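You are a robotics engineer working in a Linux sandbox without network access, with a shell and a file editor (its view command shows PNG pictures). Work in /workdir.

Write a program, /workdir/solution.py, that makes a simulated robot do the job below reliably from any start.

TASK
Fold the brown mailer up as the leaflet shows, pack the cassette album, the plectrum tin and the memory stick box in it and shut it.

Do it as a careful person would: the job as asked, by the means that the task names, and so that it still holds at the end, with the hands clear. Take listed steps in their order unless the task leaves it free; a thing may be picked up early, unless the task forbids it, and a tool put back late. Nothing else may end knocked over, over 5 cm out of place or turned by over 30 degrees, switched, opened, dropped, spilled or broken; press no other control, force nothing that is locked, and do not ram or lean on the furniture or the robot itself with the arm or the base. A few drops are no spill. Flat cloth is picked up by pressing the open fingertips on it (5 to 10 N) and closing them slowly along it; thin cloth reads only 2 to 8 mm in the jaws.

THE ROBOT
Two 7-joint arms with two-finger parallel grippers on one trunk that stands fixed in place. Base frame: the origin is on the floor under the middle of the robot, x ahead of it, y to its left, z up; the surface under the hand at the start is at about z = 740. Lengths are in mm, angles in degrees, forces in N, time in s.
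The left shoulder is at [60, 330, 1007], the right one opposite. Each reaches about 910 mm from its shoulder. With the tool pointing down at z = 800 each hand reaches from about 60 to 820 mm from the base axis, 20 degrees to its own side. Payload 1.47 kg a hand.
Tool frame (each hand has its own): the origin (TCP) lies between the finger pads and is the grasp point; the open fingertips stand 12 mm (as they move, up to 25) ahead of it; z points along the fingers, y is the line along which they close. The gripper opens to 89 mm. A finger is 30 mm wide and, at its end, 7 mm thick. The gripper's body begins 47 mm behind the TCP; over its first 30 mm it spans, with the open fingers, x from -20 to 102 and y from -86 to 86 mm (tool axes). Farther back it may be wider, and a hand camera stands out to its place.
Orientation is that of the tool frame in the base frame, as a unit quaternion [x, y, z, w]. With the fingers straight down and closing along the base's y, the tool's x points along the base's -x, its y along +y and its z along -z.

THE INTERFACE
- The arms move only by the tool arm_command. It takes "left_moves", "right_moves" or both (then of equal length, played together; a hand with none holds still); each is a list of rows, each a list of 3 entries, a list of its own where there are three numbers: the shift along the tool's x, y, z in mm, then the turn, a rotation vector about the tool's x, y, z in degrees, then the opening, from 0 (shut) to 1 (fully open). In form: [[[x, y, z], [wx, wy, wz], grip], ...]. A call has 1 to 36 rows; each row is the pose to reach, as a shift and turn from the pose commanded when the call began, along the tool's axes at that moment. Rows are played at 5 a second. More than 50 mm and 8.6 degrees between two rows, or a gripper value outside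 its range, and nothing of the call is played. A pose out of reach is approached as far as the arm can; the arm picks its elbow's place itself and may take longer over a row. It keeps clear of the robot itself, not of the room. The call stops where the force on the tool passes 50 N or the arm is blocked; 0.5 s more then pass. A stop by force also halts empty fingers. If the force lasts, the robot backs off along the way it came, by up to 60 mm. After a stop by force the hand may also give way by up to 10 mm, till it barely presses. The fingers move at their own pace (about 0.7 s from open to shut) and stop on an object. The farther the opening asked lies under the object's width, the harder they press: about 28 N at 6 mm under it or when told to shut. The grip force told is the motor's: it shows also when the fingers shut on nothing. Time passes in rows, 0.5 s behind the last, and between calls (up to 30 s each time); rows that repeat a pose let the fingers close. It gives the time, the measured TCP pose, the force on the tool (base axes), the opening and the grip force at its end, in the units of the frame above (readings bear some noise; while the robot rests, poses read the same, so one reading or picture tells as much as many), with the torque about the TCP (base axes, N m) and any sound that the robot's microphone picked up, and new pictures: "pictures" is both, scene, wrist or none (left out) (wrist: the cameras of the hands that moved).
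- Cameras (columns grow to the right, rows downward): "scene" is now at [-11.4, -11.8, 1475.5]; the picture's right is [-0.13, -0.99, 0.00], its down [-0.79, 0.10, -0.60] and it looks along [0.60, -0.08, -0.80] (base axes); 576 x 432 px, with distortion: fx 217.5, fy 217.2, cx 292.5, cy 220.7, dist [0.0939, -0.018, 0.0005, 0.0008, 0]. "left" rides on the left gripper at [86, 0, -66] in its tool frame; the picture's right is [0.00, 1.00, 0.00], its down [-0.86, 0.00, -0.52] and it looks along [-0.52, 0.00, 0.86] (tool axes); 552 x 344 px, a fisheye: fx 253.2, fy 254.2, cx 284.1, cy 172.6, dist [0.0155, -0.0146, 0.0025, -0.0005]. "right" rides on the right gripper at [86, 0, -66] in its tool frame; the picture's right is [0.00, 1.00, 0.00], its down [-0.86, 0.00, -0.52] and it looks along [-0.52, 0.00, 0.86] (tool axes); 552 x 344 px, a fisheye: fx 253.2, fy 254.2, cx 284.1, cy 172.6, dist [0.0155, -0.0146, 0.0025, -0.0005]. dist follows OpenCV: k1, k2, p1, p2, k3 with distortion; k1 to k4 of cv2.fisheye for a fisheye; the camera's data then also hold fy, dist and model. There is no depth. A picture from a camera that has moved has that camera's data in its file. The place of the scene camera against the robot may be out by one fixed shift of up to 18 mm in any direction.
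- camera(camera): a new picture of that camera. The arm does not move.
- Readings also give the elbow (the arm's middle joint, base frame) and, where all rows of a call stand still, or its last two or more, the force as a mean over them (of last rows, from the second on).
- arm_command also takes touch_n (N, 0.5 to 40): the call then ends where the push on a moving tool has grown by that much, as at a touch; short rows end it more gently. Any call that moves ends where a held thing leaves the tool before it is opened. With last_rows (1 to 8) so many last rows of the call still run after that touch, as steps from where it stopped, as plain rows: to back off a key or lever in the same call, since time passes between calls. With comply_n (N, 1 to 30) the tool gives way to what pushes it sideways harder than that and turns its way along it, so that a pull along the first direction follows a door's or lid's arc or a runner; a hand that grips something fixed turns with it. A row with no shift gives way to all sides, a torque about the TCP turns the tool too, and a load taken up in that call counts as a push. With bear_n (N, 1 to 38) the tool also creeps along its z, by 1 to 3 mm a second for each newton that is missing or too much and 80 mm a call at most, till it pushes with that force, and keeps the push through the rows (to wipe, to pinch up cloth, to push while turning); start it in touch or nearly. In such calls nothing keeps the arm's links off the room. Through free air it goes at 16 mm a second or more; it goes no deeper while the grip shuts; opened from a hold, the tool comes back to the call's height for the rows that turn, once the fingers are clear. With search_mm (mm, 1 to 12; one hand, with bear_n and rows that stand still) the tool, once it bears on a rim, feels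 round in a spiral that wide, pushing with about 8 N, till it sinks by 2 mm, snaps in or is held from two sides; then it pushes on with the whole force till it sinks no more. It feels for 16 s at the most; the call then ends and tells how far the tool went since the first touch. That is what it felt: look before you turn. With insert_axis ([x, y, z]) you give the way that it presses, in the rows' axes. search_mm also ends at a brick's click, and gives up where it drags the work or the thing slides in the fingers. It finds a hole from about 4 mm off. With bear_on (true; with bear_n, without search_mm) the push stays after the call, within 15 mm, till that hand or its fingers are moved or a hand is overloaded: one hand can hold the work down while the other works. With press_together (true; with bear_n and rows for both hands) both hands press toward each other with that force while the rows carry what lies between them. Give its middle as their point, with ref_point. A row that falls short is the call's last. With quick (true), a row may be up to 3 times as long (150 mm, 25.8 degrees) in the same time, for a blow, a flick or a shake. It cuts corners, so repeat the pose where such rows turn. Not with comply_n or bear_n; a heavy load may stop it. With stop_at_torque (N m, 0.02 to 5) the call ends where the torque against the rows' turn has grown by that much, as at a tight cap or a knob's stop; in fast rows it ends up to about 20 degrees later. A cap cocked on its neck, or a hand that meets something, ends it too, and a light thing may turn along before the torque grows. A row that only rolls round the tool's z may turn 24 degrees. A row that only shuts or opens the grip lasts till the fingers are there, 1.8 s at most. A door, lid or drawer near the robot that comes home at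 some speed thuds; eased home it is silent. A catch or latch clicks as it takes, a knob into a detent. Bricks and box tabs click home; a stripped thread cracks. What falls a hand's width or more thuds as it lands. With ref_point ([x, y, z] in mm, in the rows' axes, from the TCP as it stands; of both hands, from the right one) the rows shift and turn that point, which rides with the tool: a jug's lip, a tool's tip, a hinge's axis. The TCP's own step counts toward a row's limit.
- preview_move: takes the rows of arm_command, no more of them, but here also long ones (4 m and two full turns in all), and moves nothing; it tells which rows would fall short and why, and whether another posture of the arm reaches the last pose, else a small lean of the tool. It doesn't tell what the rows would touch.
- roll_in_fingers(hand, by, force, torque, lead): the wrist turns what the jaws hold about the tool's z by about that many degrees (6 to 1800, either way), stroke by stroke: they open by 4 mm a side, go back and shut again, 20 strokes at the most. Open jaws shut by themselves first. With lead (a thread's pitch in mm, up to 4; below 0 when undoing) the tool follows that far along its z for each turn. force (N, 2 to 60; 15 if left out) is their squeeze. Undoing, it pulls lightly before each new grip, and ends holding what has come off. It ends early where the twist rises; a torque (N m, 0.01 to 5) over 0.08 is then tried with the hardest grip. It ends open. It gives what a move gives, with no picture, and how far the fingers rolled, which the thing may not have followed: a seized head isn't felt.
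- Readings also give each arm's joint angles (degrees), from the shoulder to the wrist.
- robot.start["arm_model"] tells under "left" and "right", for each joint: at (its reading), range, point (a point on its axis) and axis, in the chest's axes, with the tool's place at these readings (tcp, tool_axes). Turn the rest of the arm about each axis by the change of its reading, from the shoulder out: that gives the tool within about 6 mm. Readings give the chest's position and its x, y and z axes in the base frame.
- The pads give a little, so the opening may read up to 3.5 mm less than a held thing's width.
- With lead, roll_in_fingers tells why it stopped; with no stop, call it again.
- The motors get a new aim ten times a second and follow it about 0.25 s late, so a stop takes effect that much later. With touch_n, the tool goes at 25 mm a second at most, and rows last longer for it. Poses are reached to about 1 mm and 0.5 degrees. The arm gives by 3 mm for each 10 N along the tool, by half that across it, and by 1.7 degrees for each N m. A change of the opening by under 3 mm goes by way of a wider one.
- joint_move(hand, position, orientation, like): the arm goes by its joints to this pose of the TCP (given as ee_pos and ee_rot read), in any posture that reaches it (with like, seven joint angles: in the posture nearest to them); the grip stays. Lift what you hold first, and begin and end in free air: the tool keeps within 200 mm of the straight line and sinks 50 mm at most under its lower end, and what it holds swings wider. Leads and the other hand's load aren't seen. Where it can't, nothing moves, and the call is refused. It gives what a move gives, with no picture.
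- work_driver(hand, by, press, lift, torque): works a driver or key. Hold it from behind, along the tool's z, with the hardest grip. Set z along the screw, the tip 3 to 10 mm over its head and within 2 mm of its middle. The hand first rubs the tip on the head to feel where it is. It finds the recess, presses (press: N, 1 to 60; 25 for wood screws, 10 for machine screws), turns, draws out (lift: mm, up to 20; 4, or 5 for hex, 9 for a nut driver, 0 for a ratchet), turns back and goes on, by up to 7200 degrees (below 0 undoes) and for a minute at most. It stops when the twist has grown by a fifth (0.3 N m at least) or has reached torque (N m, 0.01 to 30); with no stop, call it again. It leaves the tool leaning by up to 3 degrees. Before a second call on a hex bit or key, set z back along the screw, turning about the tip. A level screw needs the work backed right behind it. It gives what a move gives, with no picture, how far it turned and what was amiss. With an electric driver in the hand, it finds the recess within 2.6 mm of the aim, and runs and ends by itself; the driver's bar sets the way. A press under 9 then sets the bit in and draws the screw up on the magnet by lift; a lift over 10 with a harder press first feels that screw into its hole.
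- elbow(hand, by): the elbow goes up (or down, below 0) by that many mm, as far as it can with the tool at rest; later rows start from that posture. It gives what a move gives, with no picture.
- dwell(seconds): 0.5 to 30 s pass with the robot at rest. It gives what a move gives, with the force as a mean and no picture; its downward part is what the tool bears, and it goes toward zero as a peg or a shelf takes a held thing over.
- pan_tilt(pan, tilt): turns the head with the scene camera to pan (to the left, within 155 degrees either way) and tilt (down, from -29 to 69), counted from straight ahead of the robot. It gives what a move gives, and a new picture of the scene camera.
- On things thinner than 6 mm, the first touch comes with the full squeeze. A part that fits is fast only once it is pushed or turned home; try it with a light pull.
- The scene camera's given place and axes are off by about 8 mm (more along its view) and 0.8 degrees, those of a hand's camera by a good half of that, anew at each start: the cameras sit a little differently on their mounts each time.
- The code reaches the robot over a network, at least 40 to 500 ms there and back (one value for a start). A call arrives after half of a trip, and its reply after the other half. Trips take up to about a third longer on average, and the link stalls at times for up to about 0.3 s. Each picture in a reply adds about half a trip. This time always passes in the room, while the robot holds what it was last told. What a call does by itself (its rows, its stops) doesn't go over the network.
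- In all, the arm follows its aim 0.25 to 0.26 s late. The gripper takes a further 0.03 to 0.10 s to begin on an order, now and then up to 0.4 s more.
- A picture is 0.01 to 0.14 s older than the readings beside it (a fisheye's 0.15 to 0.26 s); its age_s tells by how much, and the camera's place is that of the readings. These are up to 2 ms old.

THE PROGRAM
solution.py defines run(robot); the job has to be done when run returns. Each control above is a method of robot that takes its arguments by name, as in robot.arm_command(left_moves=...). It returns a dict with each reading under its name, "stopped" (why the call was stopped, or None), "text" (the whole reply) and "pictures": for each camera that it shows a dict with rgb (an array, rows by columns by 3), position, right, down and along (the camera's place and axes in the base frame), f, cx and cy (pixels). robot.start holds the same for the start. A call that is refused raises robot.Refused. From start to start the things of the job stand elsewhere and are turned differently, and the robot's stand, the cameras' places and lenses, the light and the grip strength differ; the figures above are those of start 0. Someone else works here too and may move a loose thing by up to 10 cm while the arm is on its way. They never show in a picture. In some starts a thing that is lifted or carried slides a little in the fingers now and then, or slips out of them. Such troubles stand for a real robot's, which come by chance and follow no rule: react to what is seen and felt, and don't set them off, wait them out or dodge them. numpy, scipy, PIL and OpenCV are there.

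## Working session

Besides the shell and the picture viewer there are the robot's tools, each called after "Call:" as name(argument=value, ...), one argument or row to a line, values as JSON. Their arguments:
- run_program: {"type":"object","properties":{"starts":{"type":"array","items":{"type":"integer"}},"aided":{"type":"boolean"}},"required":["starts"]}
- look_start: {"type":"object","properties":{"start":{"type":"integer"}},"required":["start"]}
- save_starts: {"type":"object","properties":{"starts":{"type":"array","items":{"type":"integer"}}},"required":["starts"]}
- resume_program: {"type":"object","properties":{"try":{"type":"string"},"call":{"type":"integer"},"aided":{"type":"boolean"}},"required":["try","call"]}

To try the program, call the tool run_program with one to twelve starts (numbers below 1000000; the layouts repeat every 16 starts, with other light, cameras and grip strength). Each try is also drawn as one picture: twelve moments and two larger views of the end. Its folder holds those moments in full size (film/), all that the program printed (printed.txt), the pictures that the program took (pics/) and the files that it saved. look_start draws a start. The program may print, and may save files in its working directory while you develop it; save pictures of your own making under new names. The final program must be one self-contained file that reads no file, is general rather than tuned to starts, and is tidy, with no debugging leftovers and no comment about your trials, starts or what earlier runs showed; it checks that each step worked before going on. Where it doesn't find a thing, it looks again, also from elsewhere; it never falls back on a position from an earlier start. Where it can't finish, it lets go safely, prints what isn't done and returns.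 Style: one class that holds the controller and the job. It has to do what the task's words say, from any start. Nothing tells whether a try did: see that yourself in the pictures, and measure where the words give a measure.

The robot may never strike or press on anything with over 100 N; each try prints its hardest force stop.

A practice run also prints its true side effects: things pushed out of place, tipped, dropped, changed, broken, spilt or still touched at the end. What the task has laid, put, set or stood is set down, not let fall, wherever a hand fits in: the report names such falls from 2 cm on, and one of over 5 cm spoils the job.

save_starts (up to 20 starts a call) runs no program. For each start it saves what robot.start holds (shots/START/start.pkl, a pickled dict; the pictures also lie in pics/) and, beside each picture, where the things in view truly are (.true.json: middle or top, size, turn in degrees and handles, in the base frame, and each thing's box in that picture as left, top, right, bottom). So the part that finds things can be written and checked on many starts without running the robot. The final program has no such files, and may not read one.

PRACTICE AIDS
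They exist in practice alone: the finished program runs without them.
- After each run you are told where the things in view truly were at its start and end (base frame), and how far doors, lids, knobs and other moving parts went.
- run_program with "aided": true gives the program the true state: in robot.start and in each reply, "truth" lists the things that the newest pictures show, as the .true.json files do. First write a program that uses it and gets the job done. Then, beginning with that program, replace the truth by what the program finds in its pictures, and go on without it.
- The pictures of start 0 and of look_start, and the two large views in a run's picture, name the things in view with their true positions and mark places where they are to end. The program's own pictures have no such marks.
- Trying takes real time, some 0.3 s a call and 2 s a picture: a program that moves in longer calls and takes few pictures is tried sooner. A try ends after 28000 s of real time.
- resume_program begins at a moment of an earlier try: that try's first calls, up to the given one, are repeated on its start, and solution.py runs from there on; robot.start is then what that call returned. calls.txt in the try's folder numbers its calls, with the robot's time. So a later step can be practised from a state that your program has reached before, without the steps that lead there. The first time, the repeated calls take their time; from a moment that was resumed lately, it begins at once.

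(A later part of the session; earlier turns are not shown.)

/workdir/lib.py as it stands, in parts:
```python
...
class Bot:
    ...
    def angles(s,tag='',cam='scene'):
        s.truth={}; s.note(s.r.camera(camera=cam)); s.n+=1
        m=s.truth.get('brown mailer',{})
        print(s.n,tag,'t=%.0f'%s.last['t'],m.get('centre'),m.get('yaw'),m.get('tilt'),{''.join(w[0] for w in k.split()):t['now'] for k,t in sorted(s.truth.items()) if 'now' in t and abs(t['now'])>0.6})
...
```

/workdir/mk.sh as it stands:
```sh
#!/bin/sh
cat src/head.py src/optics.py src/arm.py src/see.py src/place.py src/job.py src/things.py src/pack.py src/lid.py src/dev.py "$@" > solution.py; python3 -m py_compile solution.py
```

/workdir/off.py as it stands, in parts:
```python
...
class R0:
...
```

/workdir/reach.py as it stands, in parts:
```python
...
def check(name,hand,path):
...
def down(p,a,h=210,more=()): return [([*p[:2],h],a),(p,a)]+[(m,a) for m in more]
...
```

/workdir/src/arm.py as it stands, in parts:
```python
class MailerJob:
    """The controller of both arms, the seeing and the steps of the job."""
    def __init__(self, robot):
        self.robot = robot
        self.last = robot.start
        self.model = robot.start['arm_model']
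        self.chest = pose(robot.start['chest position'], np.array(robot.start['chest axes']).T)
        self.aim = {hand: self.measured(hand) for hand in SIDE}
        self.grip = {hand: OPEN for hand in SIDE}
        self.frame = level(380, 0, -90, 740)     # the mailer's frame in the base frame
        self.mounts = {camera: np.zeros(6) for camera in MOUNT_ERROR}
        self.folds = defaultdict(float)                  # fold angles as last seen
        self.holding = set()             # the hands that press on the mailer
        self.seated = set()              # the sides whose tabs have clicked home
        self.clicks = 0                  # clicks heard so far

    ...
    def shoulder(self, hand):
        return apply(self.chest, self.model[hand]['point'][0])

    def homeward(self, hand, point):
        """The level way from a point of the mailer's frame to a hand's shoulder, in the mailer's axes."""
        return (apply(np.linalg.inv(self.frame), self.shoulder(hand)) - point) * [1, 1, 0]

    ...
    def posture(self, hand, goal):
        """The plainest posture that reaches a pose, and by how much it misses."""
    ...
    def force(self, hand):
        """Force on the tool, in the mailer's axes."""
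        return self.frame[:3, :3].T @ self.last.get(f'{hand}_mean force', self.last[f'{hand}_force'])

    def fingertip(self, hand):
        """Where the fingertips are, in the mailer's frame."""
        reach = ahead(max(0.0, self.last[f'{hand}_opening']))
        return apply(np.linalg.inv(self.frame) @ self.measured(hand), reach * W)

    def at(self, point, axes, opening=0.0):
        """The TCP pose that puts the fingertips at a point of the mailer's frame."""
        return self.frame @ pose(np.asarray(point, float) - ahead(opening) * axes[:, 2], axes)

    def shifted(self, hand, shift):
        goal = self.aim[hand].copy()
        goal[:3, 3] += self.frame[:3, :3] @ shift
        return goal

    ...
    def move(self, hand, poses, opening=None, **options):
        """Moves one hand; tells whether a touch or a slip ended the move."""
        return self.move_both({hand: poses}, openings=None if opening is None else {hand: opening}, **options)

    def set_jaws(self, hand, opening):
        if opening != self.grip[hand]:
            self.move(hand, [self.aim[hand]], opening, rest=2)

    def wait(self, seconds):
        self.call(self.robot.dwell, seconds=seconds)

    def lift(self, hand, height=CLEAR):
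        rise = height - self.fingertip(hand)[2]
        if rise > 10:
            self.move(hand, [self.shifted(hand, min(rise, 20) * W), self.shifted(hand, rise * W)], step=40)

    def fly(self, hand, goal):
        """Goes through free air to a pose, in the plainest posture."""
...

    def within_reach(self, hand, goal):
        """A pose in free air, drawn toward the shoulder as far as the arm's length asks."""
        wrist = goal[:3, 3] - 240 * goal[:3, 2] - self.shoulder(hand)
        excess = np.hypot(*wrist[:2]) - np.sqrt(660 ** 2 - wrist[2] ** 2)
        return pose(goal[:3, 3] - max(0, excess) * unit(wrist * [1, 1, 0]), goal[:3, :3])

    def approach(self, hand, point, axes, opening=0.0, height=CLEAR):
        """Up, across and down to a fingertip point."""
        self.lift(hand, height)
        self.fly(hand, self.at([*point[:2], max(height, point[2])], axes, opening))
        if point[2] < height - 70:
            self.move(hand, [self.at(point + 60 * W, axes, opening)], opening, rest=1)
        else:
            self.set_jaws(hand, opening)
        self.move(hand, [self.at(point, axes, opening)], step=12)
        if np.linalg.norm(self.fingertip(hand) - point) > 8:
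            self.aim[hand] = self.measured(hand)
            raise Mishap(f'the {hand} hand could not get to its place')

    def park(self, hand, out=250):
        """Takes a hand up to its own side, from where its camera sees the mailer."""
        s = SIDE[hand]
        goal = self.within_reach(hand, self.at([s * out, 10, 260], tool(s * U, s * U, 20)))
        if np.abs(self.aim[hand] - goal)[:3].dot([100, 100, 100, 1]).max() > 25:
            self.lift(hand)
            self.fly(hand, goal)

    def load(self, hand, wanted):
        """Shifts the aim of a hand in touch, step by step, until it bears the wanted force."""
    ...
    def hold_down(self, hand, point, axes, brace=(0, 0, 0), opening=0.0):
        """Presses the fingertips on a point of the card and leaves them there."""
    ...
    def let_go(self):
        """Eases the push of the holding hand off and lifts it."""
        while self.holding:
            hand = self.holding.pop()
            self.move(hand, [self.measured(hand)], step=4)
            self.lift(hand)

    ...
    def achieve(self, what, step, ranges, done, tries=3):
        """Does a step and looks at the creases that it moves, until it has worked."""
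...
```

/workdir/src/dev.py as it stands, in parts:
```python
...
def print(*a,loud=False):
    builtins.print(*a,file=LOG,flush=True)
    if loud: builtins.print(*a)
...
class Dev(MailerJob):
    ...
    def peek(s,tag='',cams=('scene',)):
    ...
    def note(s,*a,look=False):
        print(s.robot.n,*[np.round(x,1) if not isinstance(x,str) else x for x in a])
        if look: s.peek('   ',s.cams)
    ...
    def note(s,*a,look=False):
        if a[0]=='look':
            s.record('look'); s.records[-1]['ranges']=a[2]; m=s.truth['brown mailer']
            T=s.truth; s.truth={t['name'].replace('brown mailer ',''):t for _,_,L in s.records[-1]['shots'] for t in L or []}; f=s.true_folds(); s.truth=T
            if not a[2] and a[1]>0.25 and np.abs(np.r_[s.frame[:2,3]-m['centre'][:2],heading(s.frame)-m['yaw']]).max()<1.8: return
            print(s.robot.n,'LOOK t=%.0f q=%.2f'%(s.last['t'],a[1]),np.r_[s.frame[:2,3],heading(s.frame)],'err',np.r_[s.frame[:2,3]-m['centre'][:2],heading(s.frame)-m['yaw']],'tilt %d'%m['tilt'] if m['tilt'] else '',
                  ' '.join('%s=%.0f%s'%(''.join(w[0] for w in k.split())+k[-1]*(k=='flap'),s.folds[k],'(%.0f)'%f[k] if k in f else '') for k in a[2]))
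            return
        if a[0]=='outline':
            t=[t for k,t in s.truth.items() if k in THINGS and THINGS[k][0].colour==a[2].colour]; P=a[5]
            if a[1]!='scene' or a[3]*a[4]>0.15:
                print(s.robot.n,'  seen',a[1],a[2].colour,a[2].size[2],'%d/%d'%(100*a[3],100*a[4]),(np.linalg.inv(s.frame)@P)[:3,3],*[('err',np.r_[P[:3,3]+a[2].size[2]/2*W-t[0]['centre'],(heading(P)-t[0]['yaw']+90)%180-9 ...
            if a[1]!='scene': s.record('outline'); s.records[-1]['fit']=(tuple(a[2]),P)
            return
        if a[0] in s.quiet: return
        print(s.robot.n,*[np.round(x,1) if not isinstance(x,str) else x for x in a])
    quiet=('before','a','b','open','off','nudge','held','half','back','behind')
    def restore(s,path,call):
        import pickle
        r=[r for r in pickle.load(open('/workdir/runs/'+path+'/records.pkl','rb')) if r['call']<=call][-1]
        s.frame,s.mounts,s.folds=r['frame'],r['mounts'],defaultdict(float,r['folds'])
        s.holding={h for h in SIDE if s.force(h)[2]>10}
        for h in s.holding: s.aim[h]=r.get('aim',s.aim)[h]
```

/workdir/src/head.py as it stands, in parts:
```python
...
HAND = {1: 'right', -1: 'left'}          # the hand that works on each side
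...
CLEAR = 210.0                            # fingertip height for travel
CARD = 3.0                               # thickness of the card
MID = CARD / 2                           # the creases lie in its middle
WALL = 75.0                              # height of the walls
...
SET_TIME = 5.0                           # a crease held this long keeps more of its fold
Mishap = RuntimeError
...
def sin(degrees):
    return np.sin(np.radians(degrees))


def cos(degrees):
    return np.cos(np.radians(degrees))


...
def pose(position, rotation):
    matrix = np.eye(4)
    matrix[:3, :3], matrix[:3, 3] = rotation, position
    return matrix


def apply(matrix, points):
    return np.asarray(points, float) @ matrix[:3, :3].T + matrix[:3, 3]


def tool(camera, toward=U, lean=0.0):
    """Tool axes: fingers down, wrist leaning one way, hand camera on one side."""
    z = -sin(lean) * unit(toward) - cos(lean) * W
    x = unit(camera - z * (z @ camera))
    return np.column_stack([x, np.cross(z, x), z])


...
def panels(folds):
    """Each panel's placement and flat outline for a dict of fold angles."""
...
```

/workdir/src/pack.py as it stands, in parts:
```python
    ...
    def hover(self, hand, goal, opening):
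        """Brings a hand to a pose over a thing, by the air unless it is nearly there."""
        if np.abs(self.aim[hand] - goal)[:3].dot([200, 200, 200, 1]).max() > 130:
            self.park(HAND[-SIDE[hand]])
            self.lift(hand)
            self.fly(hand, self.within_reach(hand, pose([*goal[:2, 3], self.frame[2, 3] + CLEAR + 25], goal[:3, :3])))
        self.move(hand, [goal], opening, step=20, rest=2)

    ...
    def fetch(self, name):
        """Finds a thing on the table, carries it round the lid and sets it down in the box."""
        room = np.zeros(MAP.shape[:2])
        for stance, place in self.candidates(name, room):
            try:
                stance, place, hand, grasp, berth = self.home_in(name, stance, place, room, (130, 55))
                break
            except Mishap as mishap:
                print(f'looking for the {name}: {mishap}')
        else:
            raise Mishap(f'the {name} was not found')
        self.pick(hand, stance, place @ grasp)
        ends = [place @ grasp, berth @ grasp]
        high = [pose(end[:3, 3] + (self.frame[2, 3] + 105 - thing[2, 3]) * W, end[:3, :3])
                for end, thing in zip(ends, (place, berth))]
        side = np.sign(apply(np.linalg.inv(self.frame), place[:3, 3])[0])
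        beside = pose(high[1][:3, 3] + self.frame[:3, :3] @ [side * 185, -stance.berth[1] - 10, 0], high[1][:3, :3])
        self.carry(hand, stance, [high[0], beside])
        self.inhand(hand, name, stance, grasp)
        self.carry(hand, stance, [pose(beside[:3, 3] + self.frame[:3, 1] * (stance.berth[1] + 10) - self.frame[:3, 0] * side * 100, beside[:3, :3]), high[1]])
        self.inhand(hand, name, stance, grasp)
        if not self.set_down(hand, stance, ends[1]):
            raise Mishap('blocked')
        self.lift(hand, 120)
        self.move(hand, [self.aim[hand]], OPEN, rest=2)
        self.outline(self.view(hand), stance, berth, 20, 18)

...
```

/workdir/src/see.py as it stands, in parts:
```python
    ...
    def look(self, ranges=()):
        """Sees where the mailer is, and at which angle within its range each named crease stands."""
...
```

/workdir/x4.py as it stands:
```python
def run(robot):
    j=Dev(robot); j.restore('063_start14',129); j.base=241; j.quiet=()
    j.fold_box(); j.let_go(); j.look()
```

View /workdir/runs/077_start12/film.png

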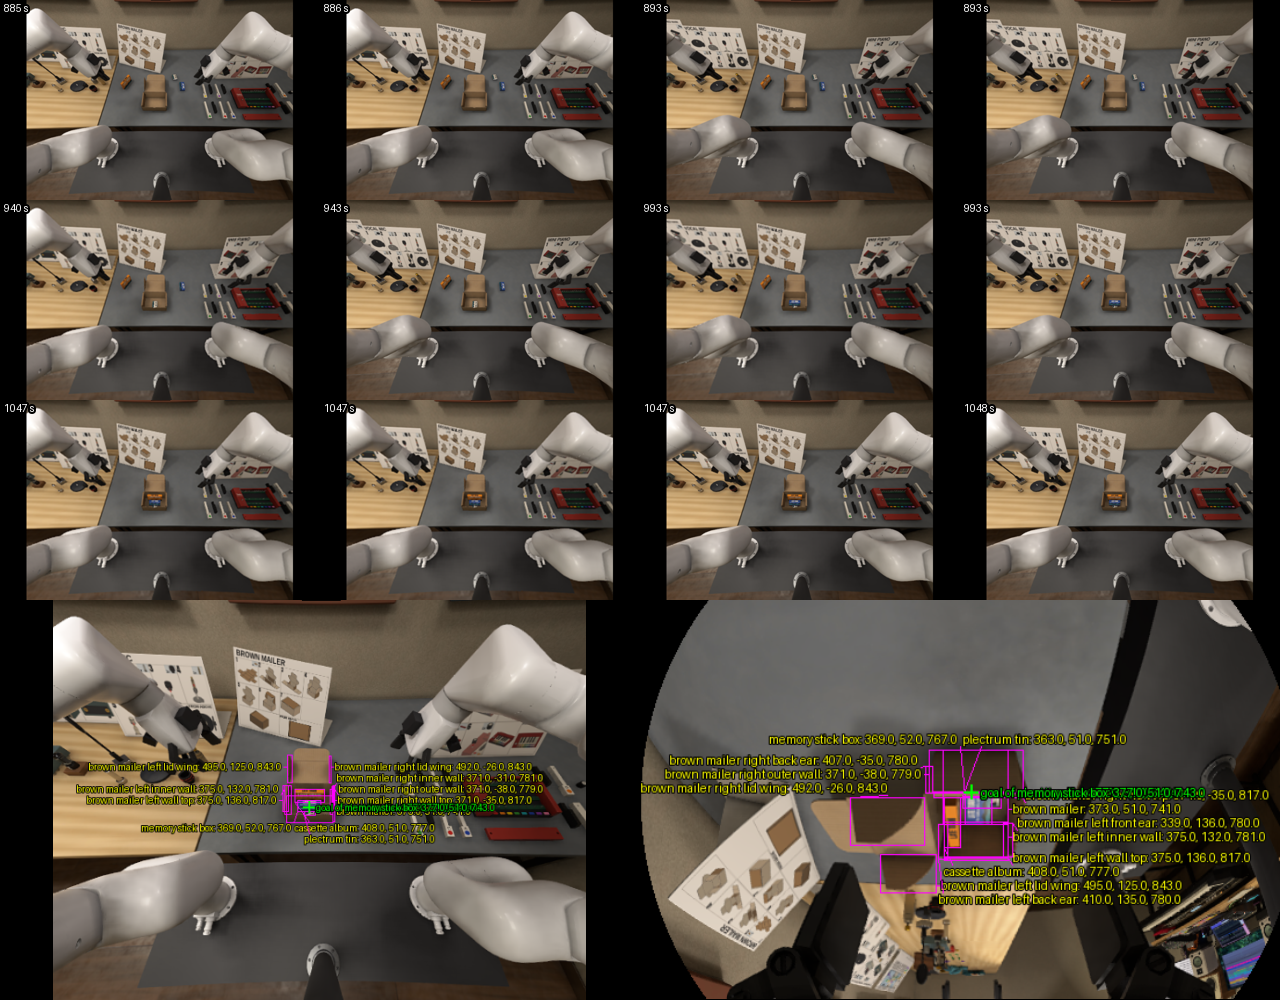

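```bash
cd /workdir && cat r2.py | head -60; grep -h "LOOK" runs/06[5-9]*/log.txt runs/07[0-4]*/log.txt | grep -E " [rl]w=" | head -30; cat o9.py
```

```text
import reach; from reach import *
reach.FR[:]=[(350,20,-95),(370,50,-88),(390,93,-90),(412,-19,-101),(436,-104,-96),(430,0,-90),(478,79,-69),(482,-43,-92),(530,42,-87),(470,130,-90)]
print(' '*14+''.join('%-14s'%('%d,%d,%d'%f) for f in FR))
def chk(name,fn):
    all_=list(FR); row=[]
    import io,contextlib
    for fr in all_:
        FR[:]=[fr]; j.frame=level(*fr,740); b=io.StringIO()
        with contextlib.redirect_stdout(b): check('',*fn())
        row.append(b.getvalue()[14:].rstrip())
    FR[:]=all_; print('%-14s'%name+''.join('%-14s'%o for o in row))
if __name__=='__main__':
  for s,h in HAND.items():
    o=HAND[-s]; held=np.array([-22*s,158,3])
    chk('winghold',lambda:(o,down(held,tool(V,j.homeward(o,held),28))))
    chk('wing',lambda:(h,down([166*s,194,3],tool(s*U,-V,np.clip((np.linalg.norm(j.homeward(h,[55*s,194,0]))-665)/3,0,25)),more=[[55*s,194,17]])))
    chk('fear',lambda:(h,down([121*s,-90,19],tool(V,s*U,22),more=[[62*s,-25,22]])))
  S=lambda:min(HAND, key=lambda s: np.linalg.norm(j.homeward(HAND[s], [77 * s, 158, 0])))
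  chk('backhold',lambda:(HAND[-S()],down([-40*S(),-37,3],tool(-S()*U,j.homeward(HAND[-S()],[-40*S(),-37,3]),28))))
  chk('swing',lambda:(HAND[S()],down([77*S(),158,3],tool(V),more=[[77*S(),82,80]])+[([77*S(),8,40],rot(U,26)@tool(V))]))
127 LOOK t=292 q=0.35 [378.4  59.  -88.2] err [-0.6  1.  -0.2]  rw=92(96)
160 LOOK t=370 q=0.36 [379.   58.9 -89. ] err [ 0.  -0.1 -0. ]  lw=96(97)
71 LOOK t=174 q=0.35 [371.   51.3 -91. ] err [-0.   0.3 -0. ]  rw=91(96)
103 LOOK t=250 q=0.37 [371.9  50.5 -91.4] err [ 0.9 -1.5 -0.4]  lw=96(97)
110 LOOK t=256 q=0.33 [482.5  82.1 -73.2] err [-0.5  0.1 -0.2]  rw=88(90)
143 LOOK t=331 q=0.33 [483.1  83.5 -74.1] err [ 0.1 -0.5 -0.1]  lw=94(97)
import pickle,sys,numpy as np
from PIL import Image
R=pickle.load(open(f'runs/{sys.argv[1]}/records.pkl','rb'))
ims=[]
for r in R:
    if r['call'] in map(int,sys.argv[2:]):
        T={t['name'].replace('brown mailer ',''):t for _,_,L in r['shots'] for t in L or []}
        print(r['call'],{k:round(t['now'],1) for k,t in T.items() if 'now' in t},T['brown mailer'].get('tilt'))
        for c,p,_ in r['shots'][-3:]:
            if c!='scene': ims.append(np.array(p['rgb']))
Image.fromarray(np.vstack([np.hstack((ims+[0*ims[0]])[i:i+2]) for i in range(0,len(ims),2)])).save('v/a.png')
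```

```bash
cd /workdir && python3 - <<'E'
import pickle,glob
for p in sorted(glob.glob('runs/0[67]*/records.pkl')):
    try: R=pickle.load(open(p,'rb'))
    except Exception as e: print(p,e); continue
    out=[]
    for r in R:
        T={t['name']:t for _,_,L in r['shots'] for t in L or []}
        w=[T.get('brown mailer %s lid wing'%s,{}).get('now') for s in ('left','right')]
        if None not in w:
            w=tuple(round(x) for x in w)
            if not out or out[-1][1]!=w: out.append((r['call'],w))
    print(p[5:-12],out[-8:])
E
```

```text
062_start14 [(27, (96, 90))]
063_start14 [(29, (96, 90))]
064_start14 [(247, (90, 90))]
065_start0 [(33, (0, 0)), (59, (0, 97)), (90, (97, 97)), (149, (97, 90)), (255, (90, 90))]
065_start12 [(33, (0, 0)), (59, (0, 97)), (90, (97, 96))]
065_start7 [(34, (0, 0))]
067_start12 [(102, (0, 0)), (127, (0, 96)), (160, (97, 96)), (221, (90, 96)), (273, (90, 95))]
069_start12 [(46, (0, 0)), (71, (0, 96)), (103, (97, 96)), (164, (89, 95))]
069_start7 [(83, (0, 0)), (110, (0, 90)), (143, (97, 90)), (203, (88, 90))]
070_start12 [(225, (90, 95))]
073_start12 [(338, (90, 95))]
074_start12 [(349, (90, 95))]
075_start13 []
075_start2 []
075_start4 []
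075_start8 []
076_start12 [(399, (90, 95))]
077_start12 [(399, (90, 95))]
```

```bash
cd /workdir && cat reach.py; echo ------; cat mock.py | head -60; tail -5 runs/077_start12/calls.txt; cat runs/077_start12/printed.txt | head
```

```text
from off import *
j=MailerJob(R0(12))
FR=[(350,20,-95),(370,60,-95),(380,100,-80),(400,-60,-80),(400,-60,-100),(430,0,-90),(440,120,-80),(440,120,-100),(460,-100,-75),(470,40,-90)]
def check(name,hand,path):
    out=[]
    for fr in FR:
        j.frame=level(*fr,740); G=[j.at(p,a) for p,a in path]
        q,m=j.posture(hand,G[0]); Q=[q]; M=m; far=0
        for a,b in zip(G,G[1:]):
            for t in (0.33,0.66,1):
                g=pose(a[:3,3]*(1-t)+b[:3,3]*t,a[:3,:3]@Rotation.from_rotvec(t*Rotation.from_matrix(a[:3,:3].T@b[:3,:3]).as_rotvec()).as_matrix())
                q,m=j.inverse(hand,g,q); Q.append(q); M=max(M,m)
        Q=np.array(Q); far=max(np.linalg.norm(j.forward(hand,q)[1][5]-j.shoulder(hand)) for q in Q)
        s=''
        if far>670: s+='F%d '%far
        if Q[:,3].max()>158: s+='E%d '%Q[:,3].max()
        if np.abs(Q[:,5]).min()<14 or Q[:,5].min()<0: s+='W%d '%Q[:,5].min()
        if np.abs(Q[:,6]).max()>165: s+='R%d '%np.abs(Q[:,6]).max()
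        if M>2: s+='m%d'%M
        out.append(s or '.')
    print('%-14s'%name+''.join('%-14s'%o for o in out))
def down(p,a,h=210,more=()): return [([*p[:2],h],a),(p,a)]+[(m,a) for m in more]
print(' '*14+''.join('%-14s'%('%d,%d,%d'%f) for f in FR))
if __name__=='__main__':
  for s,h in HAND.items():
    o=HAND[-s]
    check('park '+h,h,[([s*250,10,260],tool(s*U,s*U,20))])
    check('slide '+h,h,down([125*s,0,3],tool(V)))
    check('winghold '+o,o,down([-32*s,162,3],tool(-s*U,-V,30)))
    check('wing '+h,h,down([166*s,194,3],tool(s*U),more=[[40*s,194,17]]))
    check('side '+h,h,down([143*s,10,3],tool(s*U,s*U,25)))
    check('fear '+h,h,down([121*s,-90,19],tool(V,s*U,35),more=[[62*s,-25,22]]))
    check('bear '+h,h,down([110*s,110,19],tool(V,s*U,35),more=[[62*s,25,22]]))
    check('pryhold '+o,o,down([-25*s,0,3],tool(V,-s*U,12)))
    check('pryside '+h,h,down([266*s,0,3],tool(s*U)))
    check('roll '+h,h,down([260*s,-10,3],tool(V,s*U,20))+[([100*s,-10,100],rot(U,20)@tool(V)),([84*s,-10,16],rot(U,20)@tool(V))])
  check('fronthold','left',down([0,5,3],tool(V,V/3-U,28)))
  check('front','right',down([20,-153,3],tool(V),more=[[-22,-153,3],[-22,-22,30]]))
  check('backhold','left',down([-45,-35,3],tool(-U,-V-U/4,27)))
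  check('swing','right',down([77,158,3],tool(V),more=[[77,82,80]])+[([77,8,40],rot(U,26)@tool(V))])
  check('nudge','left',down([-25,-104,50],tool(V)))
  check('holdwall','left',down([-90,-10,78],tool(-U,-U,26)))
  check('raiselid','right',down([76,110,97],tool(V,-V,-10),250)+[([76,75,130],tool(V,-V,42))])
  check('flap','right',down([-5,170,190],tool(U),300)+[([-5,70,225],tool(U,-V,-5)),([-5,120,200],tool(U,-V,15)),([-5,140,130],tool(U,-V,35))])
  check('shut','right',[([-10,120,285],tool(U)),([-10,150,215],tool(U)),([-10,-20,150],tool(U,-V,22)),([-10,-50,70],tool(U,-V,22))])
------
from off import *
import inspect
class Mock(MailerJob):
    def __init__(s,x,y,yaw):
        super().__init__(R0(1)); s.last=dict(s.last); s.frame=level(x,y,yaw,740); s.q={h:np.array(s.last[h+'_joint angles']) for h in SIDE}; s.bad={}; s.tag=''
    def note(s,*a,**k): pass
    def put(s,h,T,o):
        s.aim[h]=T; s.last[h+'_ee_pos']=T[:3,3]; s.last[h+'_ee_rot']=Rotation.from_matrix(T[:3,:3]).as_quat(); s.grip[h]=o; s.last[h+'_opening']=o
    def check(s,h,T,q,miss):
        d=np.linalg.norm(s.forward(h,q)[1][5]-s.shoulder(h)); b=s.bad.setdefault(s.tag,[0,0,999,0]); 
        b[0]=max(b[0],miss); b[1]=max(b[1],d); b[2]=min(b[2],q[5]); b[3]=max(b[3],abs(q[6]))
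    def fly(s,h,goal):
        q,miss=s.posture(h,goal); s.q[h]=q; s.check(h,goal,q,miss); s.put(h,goal,s.grip[h])
    def move_both(s,paths,step=30,turn=7,rest=0,openings=None,**o):
        for h,P in paths.items():
            P=list(P)
            for T in P[::-4][::-1]:
                s.q[h],miss=s.inverse(h,T,s.q[h]); s.check(h,T,s.q[h],miss)
            s.put(h,P[-1],float(np.ravel((openings or {}).get(h,s.grip[h]))[-1]))
        return 'touch_n' in o
    def wait(s,t): pass
    def load(s,*a): pass
    def force(s,h): return np.zeros(3)
    def seat_tabs(s,h): s.lift(h)
def dry(x,y,yaw):
    j=Mock(x,y,yaw); j.folds={'back':75,'front':87,'lid':-86}
    for s in HAND.values():
        for w in ('front','back'): j.folds[f'{s} {w} ear']=0
    for tag,f in [('wingR',lambda:j.fold_wing(1)),('wingL',lambda:j.fold_wing(-1)),('pryF',j.pry_front),('back',j.raise_back),
      ('front',lambda:(j.hold_side(-1),j.raise_front())),('earR',lambda:(j.tuck_ear(1,-1),j.tuck_ear(1,1))),('earL',lambda:(j.hold_side(1),j.tuck_ear(-1,-1),j.tuck_ear(-1,1),j.straighten_front())),
      ('rollL',lambda:(j.pry_side(-1),j.hold_back_ear(1),j.roll_side(-1))),('rollR',lambda:(j.hold_wall(-1),j.pry('right',np.array([166.7,0,0]),U,77.3,tool(U),55),j.roll_side(1))),
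      ('raise',lambda:(j.raise_lid(),j.folds.update(lid=-65),j.raise_lid(),j.folds.update(lid=-43))),('flap',lambda:(j.hold_box(),j.bend_flap())),('shut',j.shut_lid)]:
        j.tag=tag; f()
    return j.bad
if __name__=='__main__':
    for p in eval(sys.argv[1]):
        b=dry(*p); print(p,' '.join('%s[%s]'%(k,' '.join(x for x in ('miss%.0f'%v[0]*bool(v[0]>1),'d%.0f'%v[1]*bool(v[1]>660),'j6=%.0f'%v[2]*bool(v[2]<15),'j7=%.0f'%v[3]*bool(v[3]>165)) if x)) for k,v in b.items() if v[0]>1 or v[1]>660 or v[2]<15 or v[3]>165))
473 1044.8 s arm_command
474 1047.0 s joint_move
475 1047.2 s camera
476 1047.6 s camera
477 1047.9 s camera
```

```bash
cd /workdir && cat > r3.py <<'E'
import reach; from reach import *
import io,contextlib,sys
FR=reach.FR
def chk(name,*a):
    check(name,*a)
for yaw in (-90,-70,-45):
    FR[:]=[(x,y,yaw) for x in (380,430,480) for y in (-100,-40,20)]
    print(' '*14+''.join('%-14s'%('%d,%d,%d'%f) for f in FR))
    check('holdwall','left',down([-98,-10,75],tool(-U,-U,27)))
    check('raise1','right',down([76,118,97],tool(V,-V,-10),250)+[([76,70,135],tool(V,-V,42))])
    check('raise2','right',down([76,94,120],tool(V,-V,-10),250)+[([76,43,128],tool(V,-V,42))])
    check('flap','right',down([-5,175,185],tool(U),300)+[([-5,70,225],tool(U,-V,-5)),([-5,120,200],tool(U,-V,15)),([-5,140,130],tool(U,-V,35)),([-5,70,210],tool(U,-V,40)),([-5,35,250],tool(U,-V,40))])
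    check('shut','right',[([-10,120,285],tool(U)),([-10,150,215],tool(U)),([-10,20,198],tool(U)),([-10,-15,105],tool(U,-V,18)),([-10,-40,62],tool(U,-V,22))])
E
python3 r3.py | tail -n +2
```

```text
              380,-100,-90  380,-40,-90   380,20,-90    430,-100,-90  430,-40,-90   430,20,-90    480,-100,-90  480,-40,-90   480,20,-90    
holdwall      .             .             .             .             .             .             .             .             .             
raise1        E158 W12      .             .             W10           .             .             W9            .             .             
raise2        E162 W12      .             .             W11           .             .             W10           .             .             
flap          R171 m17      R171 m34      R171 m50      R168          R171 m10      R171 m28      .             m709          R171 m32      
shut          E160 R171 m7  R171 m48      R171 m50      R169          R171 m17      R171 m14      .             R167          R170          
              380,-100,-70  380,-40,-70   380,20,-70    430,-100,-70  430,-40,-70   430,20,-70    480,-100,-70  480,-40,-70   480,20,-70    
holdwall      W7            E160 W11      E166          W11           .             .             .             .             .             
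raise1        E165 W-17     W2            W8            W-16          W0            W5            W-14          W-12          W-5 m16       
raise2        E170 W-18     E163 W-17     W9            E161 W-19     W0            W5            W-17          W-15          W-13          
flap          W5            W10           .             W4            W9            m746          W4 m2         m774          m52           
shut          E166 W8       W12           .             E160 W6       W10           .             W6            W9            m6            
              380,-100,-45  380,-40,-45   380,20,-45    430,-100,-45  430,-40,-45   430,20,-45    480,-100,-45  480,-40,-45   480,20,-45    
holdwall      W2            E165 W-1 R167 E176 W-1 R171 W0 R167       E161 W-2 R171 E168 W-2 R170 W0 R171 m14   W-1 R171      E159 W0       
raise1        W8            W2            W-13          W11           W5            m780          W13           m759          m772          
raise2        W9            W3            W-1           W12           W6            W-13          .             W8            m769          
flap          E159 W0       W0            W2            W4            W2            W3 m28        W7            W6 m27        W6 m60        
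shut          E170 W4       E164 W2       W3            E161 W5       W4            W4            W8            W6            W7 m8         
```

```bash
cd /workdir && cat > r3.py <<'E'
import reach; from reach import *
import io,contextlib,sys
FR=reach.FR
c=-U
for yaw in (-105,-90,-75):
    FR[:]=[(x,y,yaw) for x in (370,430,490) for y in (-60,20,100)]
    print(' '*14+''.join('%-14s'%('%d,%d,%d'%f) for f in FR))
    check('holdwall','left',down([-98,-10,75],tool(-U,-U,27)))
    check('raise1','right',down([76,118,97],tool(V,-V,-10),250)+[([76,70,135],tool(V,-V,42))])
    check('raise2','right',down([76,94,120],tool(V,-V,-10),250)+[([76,43,128],tool(V,-V,42))])
    check('flap','right',down([30,175,185],tool(c),260)+[([30,70,225],tool(c,-V,-5)),([30,120,200],tool(c,-V,15)),([30,140,130],tool(c,-V,35)),([30,70,210],tool(c,-V,40)),([30,35,250],tool(c,-V,40))])
    check('shut','right',[([30,120,285],tool(c)),([30,150,215],tool(c)),([30,20,198],tool(c)),([30,-15,105],tool(c,-V,18)),([30,-40,62],tool(c,-V,22))])
E
python3 r3.py | tail -n +2
```

```text
              370,-60,-105  370,20,-105   370,100,-105  430,-60,-105  430,20,-105   430,100,-105  490,-60,-105  490,20,-105   490,100,-105  
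holdwall      .             .             .             .             .             .             .             .             .             
raise1        .             .             .             .             .             .             .             .             .             
raise2        E160          .             .             .             .             .             .             .             .             
flap          .             .             .             .             .             .             .             .             m18           
shut          .             .             .             .             .             .             .             .             .             
              370,-60,-90   370,20,-90    370,100,-90   430,-60,-90   430,20,-90    430,100,-90   490,-60,-90   490,20,-90    490,100,-90   
holdwall      .             .             E159          .             .             .             .             .             .             
raise1        .             .             .             .             .             .             W13           .             m686          
raise2        E160          .             .             .             .             .             .             .             m2            
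flap          .             .             .             .             .             m7            .             m13           m687          
shut          E161          .             .             .             .             .             .             .             m20           
              370,-60,-75   370,20,-75    370,100,-75   430,-60,-75   430,20,-75    430,100,-75   490,-60,-75   490,20,-75    490,100,-75   
holdwall      W13           E165          E170          .             .             E158          .             .             .             
raise1        W4            W13           .             W2            W9            m9            W-12          m764          W12 m49       
raise2        E167 W-15     .             .             W2            W10           .             W0            W7            W13 m32       
flap          W8            .             .             W7            .             m29           W7            m32           m71           
shut          E164 W11      .             .             W9            .             .             W8            .             m33           
```

```bash
cd /workdir && grep -n "def shut_lid" -A32 runs/056*/solution.py; grep -n "^def run" -A22 runs/056*/solution.py; for r in 052 053 054 055; do echo == $r; cat runs/$r*/printed.txt | cut -c1-200 | head -24; done
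```

```text
575:    def shut_lid(self, opening=66):
576-        """Leads the flap into the box with one finger and presses the lid home with the other."""
577-        def straddle(lid, flap):
578-            axes = tool(U, -V, np.interp(lid, [20, 60], [0, 22]))
579-            rearward = axes[:, 1] * np.sign(axes[1, 1])
580-            along, across = (58, 7) if lid + flap < 90 else (51, 0)
581-            contact = self.on_lid(lid, flap, 'flap', [-10, 241.5 + along, 0])
582-            return self.at(contact + (across + opening / 2) * rearward, axes, opening)
583-
584-        start, rest = -34, 59
585-        self.lift('right', 280)
586-        self.fly('right', self.frame @ pose([-10, 120, 310], tool(U)))
587-        self.move('right', [straddle(start - 8, rest)], opening, step=15, rest=2)
588-        self.note('behind', self.force('right'), look=True)
589-        for a, b in ((start - 8, 10), (10, 30), (30, 45), (45, 53), (53, 60)):
590-            self.move('right', [straddle(lid, np.interp(lid, [start, 10, 45], [rest, rest + 10, 112]))
591-                                for lid in np.linspace(a, b, 12)[1:]], step=8, rest=3)
592-            self.note(b, self.force('right'), self.fingertip('right'), look=True)
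593-        self.move('right', [self.shifted('right', -22 * V)], step=3, rest=3)
594-        self.note('forward', self.force('right'), self.fingertip('right'), look=True)
595-        drop = self.fingertip('right')[2] + opening / 2 * sin(22) - (WALL + CARD + 1)
596-        self.move('right', [self.shifted('right', -drop * W)], step=3, rest=4)
597-        self.note('down', self.force('right'), self.fingertip('right'), look=True)
598-        self.load('right', 10 * W, self.force('right'))
599-        self.wait(2 * SET_TIME)
600-        self.note('pressed', self.force('right'), self.fingertip('right'), look=True)
601-        self.let_go('right')
602-
603-np.set_printoptions(precision=1,suppress=True,linewidth=200)
604-NAMES={'front wall':'front','back wall':'back','tuck flap':'flap','lid flap':'flap'}
605-class Spy:
606-    v=False
607-    def __init__(s,r): s.r=r; s.n=0; s.start=r.start; s.Refused=r.Refused
650:def run(robot):
651-    j=Dev(robot); j.locate(); j.cams=('scene','left'); j.piv=('lid','tuck flap')
652-    j.grip={'left':0.0,'right':40.0}
653-    j.load('left',28*W-5*U,j.force('left'))
654-    j.shut_lid(); j.let_go('left')
655-    j.locate('shut'); j.wait(10); j.park('left'); j.locate('later',('scene','right')); print(j.folds)
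== 052
1  t=590 [446.0, -30.0, 741.0] -96.0 0 {}
5 pinch 2.6 [0.1 0.2 1.3]
6 raised [0.1 0.2 2.7]
7     t=603 [448.0, -30.0, 741.0] -96.0 0 {'b': 90.4, 'f': 85.7, 'lw': 96.2, 'l': -44.5, 'rbe': 89.5}
Traceback (most recent call last):
  File "solution.py", line 630, in run
    j.shut_lid(); j.locate('shut'); j.wait(10); j.park('left'); j.locate('later',('scene','right')); print(j.folds)
    ~~~~~~~~~~^^
  File "solution.py", line 552, in shut_lid
    self.approach('left', behind, tool(-U, V, 20), height=260)
    ~~~~~~~~~~~~~^^^^^^^^^^^^^^^^^^^^^^^^^^^^^^^^^^^^^^^^^^^^^
  File "solution.py", line 273, in approach
    self.fly(hand, self.at([*point[:2], max(height, point[2])], axes, opening))
    ~~~~~~~~^^^^^^^^^^^^^^^^^^^^^^^^^^^^^^^^^^^^^^^^^^^^^^^^^^^^^^^^^^^^^^^^^^^
  File "solution.py", line 264, in fly
    raise RuntimeError(f'a place is out of the reach of the {hand} arm')
RuntimeError: a place is out of the reach of the left arm
== 053
1  t=590 [446.0, -30.0, 741.0] -96.0 0 {}
5 pinch 2.9 [-0. -0.  0.]
6 raised [0.7 0.3 3. ]
7     t=602 [448.0, -29.0, 741.0] -97.0 0 {'b': 90.6, 'f': 85.7, 'lw': 96.2, 'l': -31.8, 'rbe': 89.5, 'rw': 89.4}
10 45 [0.1 1.6 0.6] [ 2.3 -1.2  6. ]
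11     t=613 [415.0, -44.0, 760.0] -73.0 12 {'f': 5.5, 'l': -29.3, 'rw': 115.6}
12 104 [-2.4  3.1  7.8] [ 2.2 -3.5  6.7]
13     t=617 [411.0, -52.0, 756.0] -70.0 10 {'f': 55.0, 'l': -30.4, 'rw': 116.9}
  ! 14 right hand out of reach, approached as far as the arm can: row 1 (row 1: the arm can't take that pose from this posture; short by 0.0 mm and 3.0 degre
15 released [0.4 1.2 0.3]
16     t=622 [390.0, -113.0, 742.0] -53.0 0 {'f': 27.9, 'l': -46.1, 'rw': 96.3}
21 held [-0.3 -0.   0.1] [107.6  -9.7  50.4]
22     t=636 [383.0, -124.0, 741.0] -50.0 0 {'lr': 87.7, 'lwtx': 87.7, 'l': -52.3}
23 0 [-0.4  0.1  0.6] [-45.   4. 176.]
24     t=641 [370.0, -149.0, 741.0] -31.0 0 {'f': 28.8, 'l': -50.6, 'rw': 92.9}
25 35 [-2.7  1.3  2.8] [-45.8 -38.7 125.8]
26     t=646 [376.0, -168.0, 745.0] -10.0 2 {'f': 64.5, 'l': -76.0}
27 50 [-1.7  0.1  1.4] [-45.7 -48.4  99.1]
28     t=651 [375.0, -171.0, 749.0] -7.0 5 {'f': 82.4, 'l': -93.5}
29 56 [-2.   0.3  1.1] [-45.8 -50.5  87.8]
30     t=654 [376.0, -172.0, 749.0] -6.0 5 {'f': 85.8, 'l': -99.4}
31 62 [-2.2  0.4  1. ] [-44.7 -51.2  76.5]
32     t=657 [376.0, -172.0, 749.0] -5.0 5 {'f': 90.1, 'l': -105.2}
33 off
== 054
1  t=590 [446.0, -30.0, 741.0] -96.0 0 {}
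7 held [-0.6 -0.2 28.8] [-98.1 -10.1  72.6]
8  t=604 [446.0, -30.0, 744.0] -96.0 2 {'b': 90.4, 'f': 85.7, 'lbe': 89.5, 'lfe': 89.5, 'liwx': 91.7, 'lo': 89.6, 'lr': 179.5, 'lwtx': 87.8, 'lw': 96.2, 'l': -85.4}
12 pinch 2.8 [-1.5 -0.8 -0.1]
13 raised [12.9  8.3 12.4] [-2.  -3.4 28.7]
14     t=619 [433.0, -30.0, 743.0] -103.0 1 {'l': -33.3, 'rbe': 89.5, 'rw': 84.8}
19 off
20     t=628 [433.0, -31.0, 742.0] -103.0 1 {'b': 91.0, 'l': -63.1, 'rw': 83.3}
21 raised t=628 [433.0, -31.0, 743.0] -103.0 1 {}
27 pinch 0.0 [-0.1 -0.  -0. ]
28     t=645 [434.0, -31.0, 742.0] -103.0 1 {'l': -66.5}
29 half [-0.3  0.3  0. ] [-0.7 -1.4 27.6]
30     t=648 [434.0, -31.0, 742.0] -103.0 1 {}
31 peak [0.1 0.2 0.2] [-0.5 -0.9 27.4]
32     t=652 [434.0, -31.0, 742.0] -103.0 1 {}
33 back [ 0.1  0.1 -0. ] [-0.5 -1.  27. ]
34     t=656 [434.0, -31.0, 742.0] -103.0 1 {}
36 off
37     t=660 [434.0, -31.0, 742.0] -103.0 1 {}
38 bent t=660 [434.0, -31.0, 742.0] -103.0 1 {}
41 behind [ 0.3  0.4 -0.1]
42     t=670 [434.0, -31.0, 742.0] -103.0 0 {'l': -77.9}
43 10 [ 0.1 -0.1 -0.2] [ -8.9  59.  239.4]
44     t=679 [434.0, -31.0, 742.0] -103.0 0 {}
== 055
1  t=590 [446.0, -30.0, 741.0] -96.0 0 {}
5 pinch 2.6 [-0.2  0.1  0.3]
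6 raised [0.2 1.  4.4] [0.2 0.2 0. ]
7     t=604 [448.0, -29.0, 741.0] -96.0 0 {'b': 91.0, 'f': 85.7, 'lw': 96.2, 'l': -34.0, 'rbe': 89.5, 'rw': 89.5}
9 off
10     t=608 [447.0, -28.0, 741.0] -97.0 0 {'l': -65.1}
11 raised t=608 [447.0, -28.0, 741.0] -97.0 0 {}
16 pinch 2.8 [-0.1  0.1 -0. ]
17 raised [0.5 0.8 2.8] [-0.2 -0.   0.1]
18     t=622 [451.0, -27.0, 741.0] -98.0 0 {'l': -13.4, 'rw': 88.8}
20 off
21     t=626 [450.0, -27.0, 741.0] -98.0 0 {'l': -43.1}
22 raised t=626 [450.0, -27.0, 741.0] -98.0 0 {}
29 held [-5.  -1.  27.7] [-94.4  -9.8  73.4]
30  t=643 [450.0, -27.0, 741.0] -98.0 0 {'lbe': 90.0, 'lfe': 90.0, 'liwx': 91.9, 'lo': 90.3, 'lr': 179.5, 'lwtx': 87.6}
36 pinch 3.4 [ 0.4  0.5 -0. ]
37     t=658 [450.0, -28.0, 741.0] -98.0 0 {'l': -5.9}
38 half [0.7 0.5 3.1] [-5.  -0.5 27.5]
39     t=661 [451.0, -28.0, 741.0] -98.0 0 {'f': 54.9, 'l': -41.5}
40 peak [ 1.3 -0.8  1.3] [-4.7 -0.4 27.2]
41     t=665 [451.0, -28.0, 741.0] -98.0 0 {'f': 111.9, 'l': -78.3}
42 back [2.5 0.6 2.1] [-5.7 -0.8 27.3]
43     t=669 [451.0, -28.0, 742.0] -98.0 0 {'l': -21.4}
45 off
```

```bash
cd /workdir && cp src/lid.py old/lid_056.py && cat > src/lid.py <<'E'

    # --------------------------------------------------------------- closing

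    def on_flap(self, s, lid, flap, along, depth=0.0):
        """A point of the tuck flap, so far from its crease and under its outer face, for these fold angles."""
        return apply(panels({'back': 90, 'lid': lid, 'flap': flap})['flap'][0], [25 * s, 241.5 + along, depth])

    def hold_box(self, s):
        """Holds the box down by the outer edge of a side wall, clear of the wing's way."""
        self.hold_down(HAND[s], [97 * s, -10, WALL - 7], tool(s * U, s * U, 27), 5 * s * U)

    def back_off(self, hand, opening):
        """Opens the jaws and draws the hand back along its fingers."""
        self.set_jaws(hand, opening)
        self.move(hand, [self.aim[hand] @ pose(-60 * W, np.eye(3))], step=15)

    def raise_lid(self, s):
        """Pinches a wing and swings the lid up by it; the hand turns with the lid."""
        hand, back, slope = HAND[s], self.folds['back'], self.folds['back'] + self.folds['lid']

        def pinch(turn):
            upright = min(90, back + turn / 3)
            place = panels({'back': upright, 'lid': slope + turn - upright})['lid'][0]
            return self.frame @ pose(apply(place, [76.5 * s, 193, 43]), tool(V, -V, max(-10, slope - 35) + turn))

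        self.let_go()
        self.park(HAND[-s])
        above = np.linalg.inv(self.frame) @ pinch(0) @ pose(-30 * W, np.eye(3))
        self.approach(hand, above[:3, 3], above[:3, :3], 40)
        self.move(hand, [pinch(0)], step=8, rest=1)
        self.set_jaws(hand, 0)
        if self.last[f'{hand}_opening'] < 1.5:
            raise Mishap('the fingers missed the wing')
        self.note('pinch', self.last[f'{hand}_opening'], self.force(hand))
        self.move(hand, [pinch(turn) for turn in np.linspace(0, min(55, 82 - slope), 15)[1:]], rest=6)
        self.note('raised', self.force(hand))
        self.back_off(hand, 40)
        self.folds.update(back=90, lid=slope - 68)

    def bend_flap(self, s):
        """Pinches the flap and carries it back, so that it folds against the lid."""
        def pinch(lid, flap):
            return self.at(self.on_flap(s, lid, flap, 40, MID), tool(-s * U, -V, lid + flap), 3)

        hand = HAND[s]
        self.hold_box(-s)
        tip = self.on_flap(s, self.folds['back'] + self.folds['lid'] - 90, self.folds['flap'], 70)
        self.approach(hand, tip - 25 * W - 14 * V, tool(-s * U, -V, 5), 80)
        self.move(hand, [pinch(-5, 0)], step=8)
        self.set_jaws(hand, 0)
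        if self.last[f'{hand}_opening'] < 1.5:
            raise Mishap('the fingers missed the flap')
        self.note('pinch', self.last[f'{hand}_opening'], self.force(hand))
        self.move(hand, [pinch(*pair) for pair in np.linspace((-5, 0), (-78, 113), 24)[1:]], rest=6)
        self.note('peak', self.force(hand), self.force(HAND[-s]), look=True)
        self.move(hand, [pinch(*pair) for pair in np.linspace((-78, 113), (-20, 60), 14)[1:]], rest=3)
        self.note('returned', self.force(hand), self.force(HAND[-s]))
        self.back_off(hand, 40)
        self.folds.update(back=90, lid=-34, flap=56)

    def shut_lid(self, s, opening=66):
        """Leads the flap into the box with one finger and presses the lid home with the other."""
        def straddle(lid, flap):
            axes = tool(-s * U, -V, np.interp(lid, [20, 60], [0, 22]))
            along, finger = (np.interp(lid + flap, [70, 110], pair) for pair in ((56, 49), (7, 0)))
            rearward = axes[:, 1] * np.sign(axes[1, 1])
            return self.on_flap(s, lid, flap, along) + (finger + opening / 2) * rearward, axes

        hand = HAND[s]
        self.hold_box(-s)
        start, rest = self.folds['back'] + self.folds['lid'] - 90, self.folds['flap']
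        self.approach(hand, *straddle(start - 8, rest), opening)
        keys = [start, (start + 45) / 2 + 5, max(45, start + 10)], [rest, min(rest + 10, 115), 115]
        for part in np.array_split(np.linspace(start - 8, 60, 50), 2):
            self.move(hand, [self.at(*straddle(lid, np.interp(lid, *keys)), opening) for lid in part], step=8, rest=3)
            self.note('led', self.force(hand), self.fingertip(hand), look=True)
        drop = self.fingertip(hand)[2] + opening / 2 * sin(22) - (WALL + CARD + 1)
        self.move(hand, [self.shifted(hand, -24 * V), self.shifted(hand, -24 * V - drop * W)], step=3, rest=4)
        self.note('down', self.force(hand), self.fingertip(hand), look=True)
        self.load(hand, 10 * W)
        self.wait(2 * SET_TIME)
        self.note('pressed', self.force(hand), self.fingertip(hand), look=True)
        self.move(hand, [self.shifted(hand, 10 * W - 3 * V)], step=3)
        self.lift(hand)
        self.let_go()
        self.folds.update(lid=90, flap=88)

    def close_box(self):
        """Raises the lid, bends its flap and shuts it, with the hand that stands more to the side of it."""
        def awkward(s):
            home = self.homeward(HAND[s], 150 * V)
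            return max(0, 38 - np.degrees(np.arctan2(s * home[0], -home[1] - 150))) + max(0, np.linalg.norm(home) - 640) / 5

        def slope():
            return self.folds['back'] + self.folds['lid']

        s = min(HAND, key=awkward)
        self.note('hand', s, awkward(1), awkward(-1))
        self.clear = 275
        self.achieve('raising the lid', partial(self.raise_lid, s), {'back': (75, 95), 'lid': (-110, 20)},
                     lambda: slope() > 38, 5)
        self.achieve('bending the flap', partial(self.bend_flap, s), {'lid': (-90, 30), 'flap': (-20, 100)},
                     lambda: self.folds['flap'] > 42)
        self.achieve('shutting the lid', partial(self.shut_lid, s), {'lid': (-60, 95), 'flap': (20, 120)},
                     lambda: self.folds['lid'] > 84)
E
python3 - <<'E'
import re
p='/workdir/src/arm.py'; t=open(p).read()
t=t.replace("""    def lift(self, hand, height=CLEAR):
        rise = height - self.fingertip(hand)[2]""","""    def lift(self, hand):
        rise = self.clear - self.fingertip(hand)[2]""")
t=t.replace("""    def approach(self, hand, point, axes, opening=0.0, height=CLEAR):
        \"\"\"Up, across and down to a fingertip point.\"\"\"
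        self.lift(hand, height)
        self.fly(hand, self.at([*point[:2], max(height, point[2])], axes, opening))
        if point[2] < height - 70:""","""    def approach(self, hand, point, axes, opening=0.0):
        \"\"\"Up, across and down to a fingertip point.\"\"\"
        self.lift(hand)
        self.fly(hand, self.within_reach(hand, self.at([*point[:2], max(self.clear, point[2] + 50)], axes, opening), 685))
        if point[2] < self.clear - 70:""")
t=t.replace("""    def within_reach(self, hand, goal):""","""    def within_reach(self, hand, goal, span=660):""").replace("np.sqrt(660 ** 2 - wrist[2] ** 2)","np.sqrt(span ** 2 - wrist[2] ** 2)")
t=t.replace("""        self.holding = set() ""","""        self.clear = 210.0               # fingertip height for travel
        self.holding = set() """)
open(p,'w').write(t)
p='/workdir/src/head.py'; t=open(p).read()
t=re.sub(r"CLEAR = .*\n","",t); open(p,'w').write(t)
p='/workdir/src/pack.py'; t=open(p).read()
t=t.replace("CLEAR + 25","self.clear + 25").replace("self.lift(hand, 120)","self.move(hand, [self.shifted(hand, (120 - self.fingertip(hand)[2]) * W)])"); open(p,'w').write(t)
E
grep -n CLEAR src/*.py
python3 - <<'E'
import sys; sys.path.insert(0,'/workdir')
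from off import *
j=MailerJob(R0(12)); best=0
for d in range(660,730,5):
    w=j.shoulder('right')+np.array([d*cos(20)*cos(30),d*cos(20)*sin(30),d*sin(20)])
    print(d,round(j.posture('right',pose(w-240*W,j.frame[:3,:3]@tool(V)))[1],1),end=' | ')
E
cat > x9.py <<'E'
def run(robot):
    j=Dev(robot); j.quiet=()
    j.restore('077_start12',477); j.base=477; j.seated={1,-1}
    try:
        j.look({'back':(70,100),'front':(70,100),'lid':(-110,-60)})
        j.close_box()
        j.look({'back':(70,100),'front':(70,100),'lid':(60,100)})
    except Mishap as e: print(j.robot.n,e,loud=True)
E
sed -i "s/        if a\[0\] in s.quiet: return\n//" src/dev.py; python3 - <<'E'
p='/workdir/src/dev.py'; t=open(p).read()
t=t.replace("""        if a[0] in s.quiet: return
        print(s.robot.n,*[np.round(x,1) if not isinstance(x,str) else x for x in a])
""","""        if a[0] in s.quiet: return
        print(s.robot.n,*[np.round(x,1) if not isinstance(x,str) else x for x in a])
        if look and s.peeking: s.peek('   ',s.cams)
    peeking=False
""")
open(p,'w').write(t)
E
sed -i 's/j.quiet=()/j.quiet=(); j.peeking=True/' x9.py; ./mk.sh x9.py
```

```text
660 0.0 | 665 0.0 | 670 0.0 | 675 0.0 | 680 0.0 | 685 0.0 | 690 0.0 | 695 0.0 | 700 0.0 | 705 0.0 | 710 0.0 | 715 0.0 | 720 2.3 | 725 7.8 | 
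```

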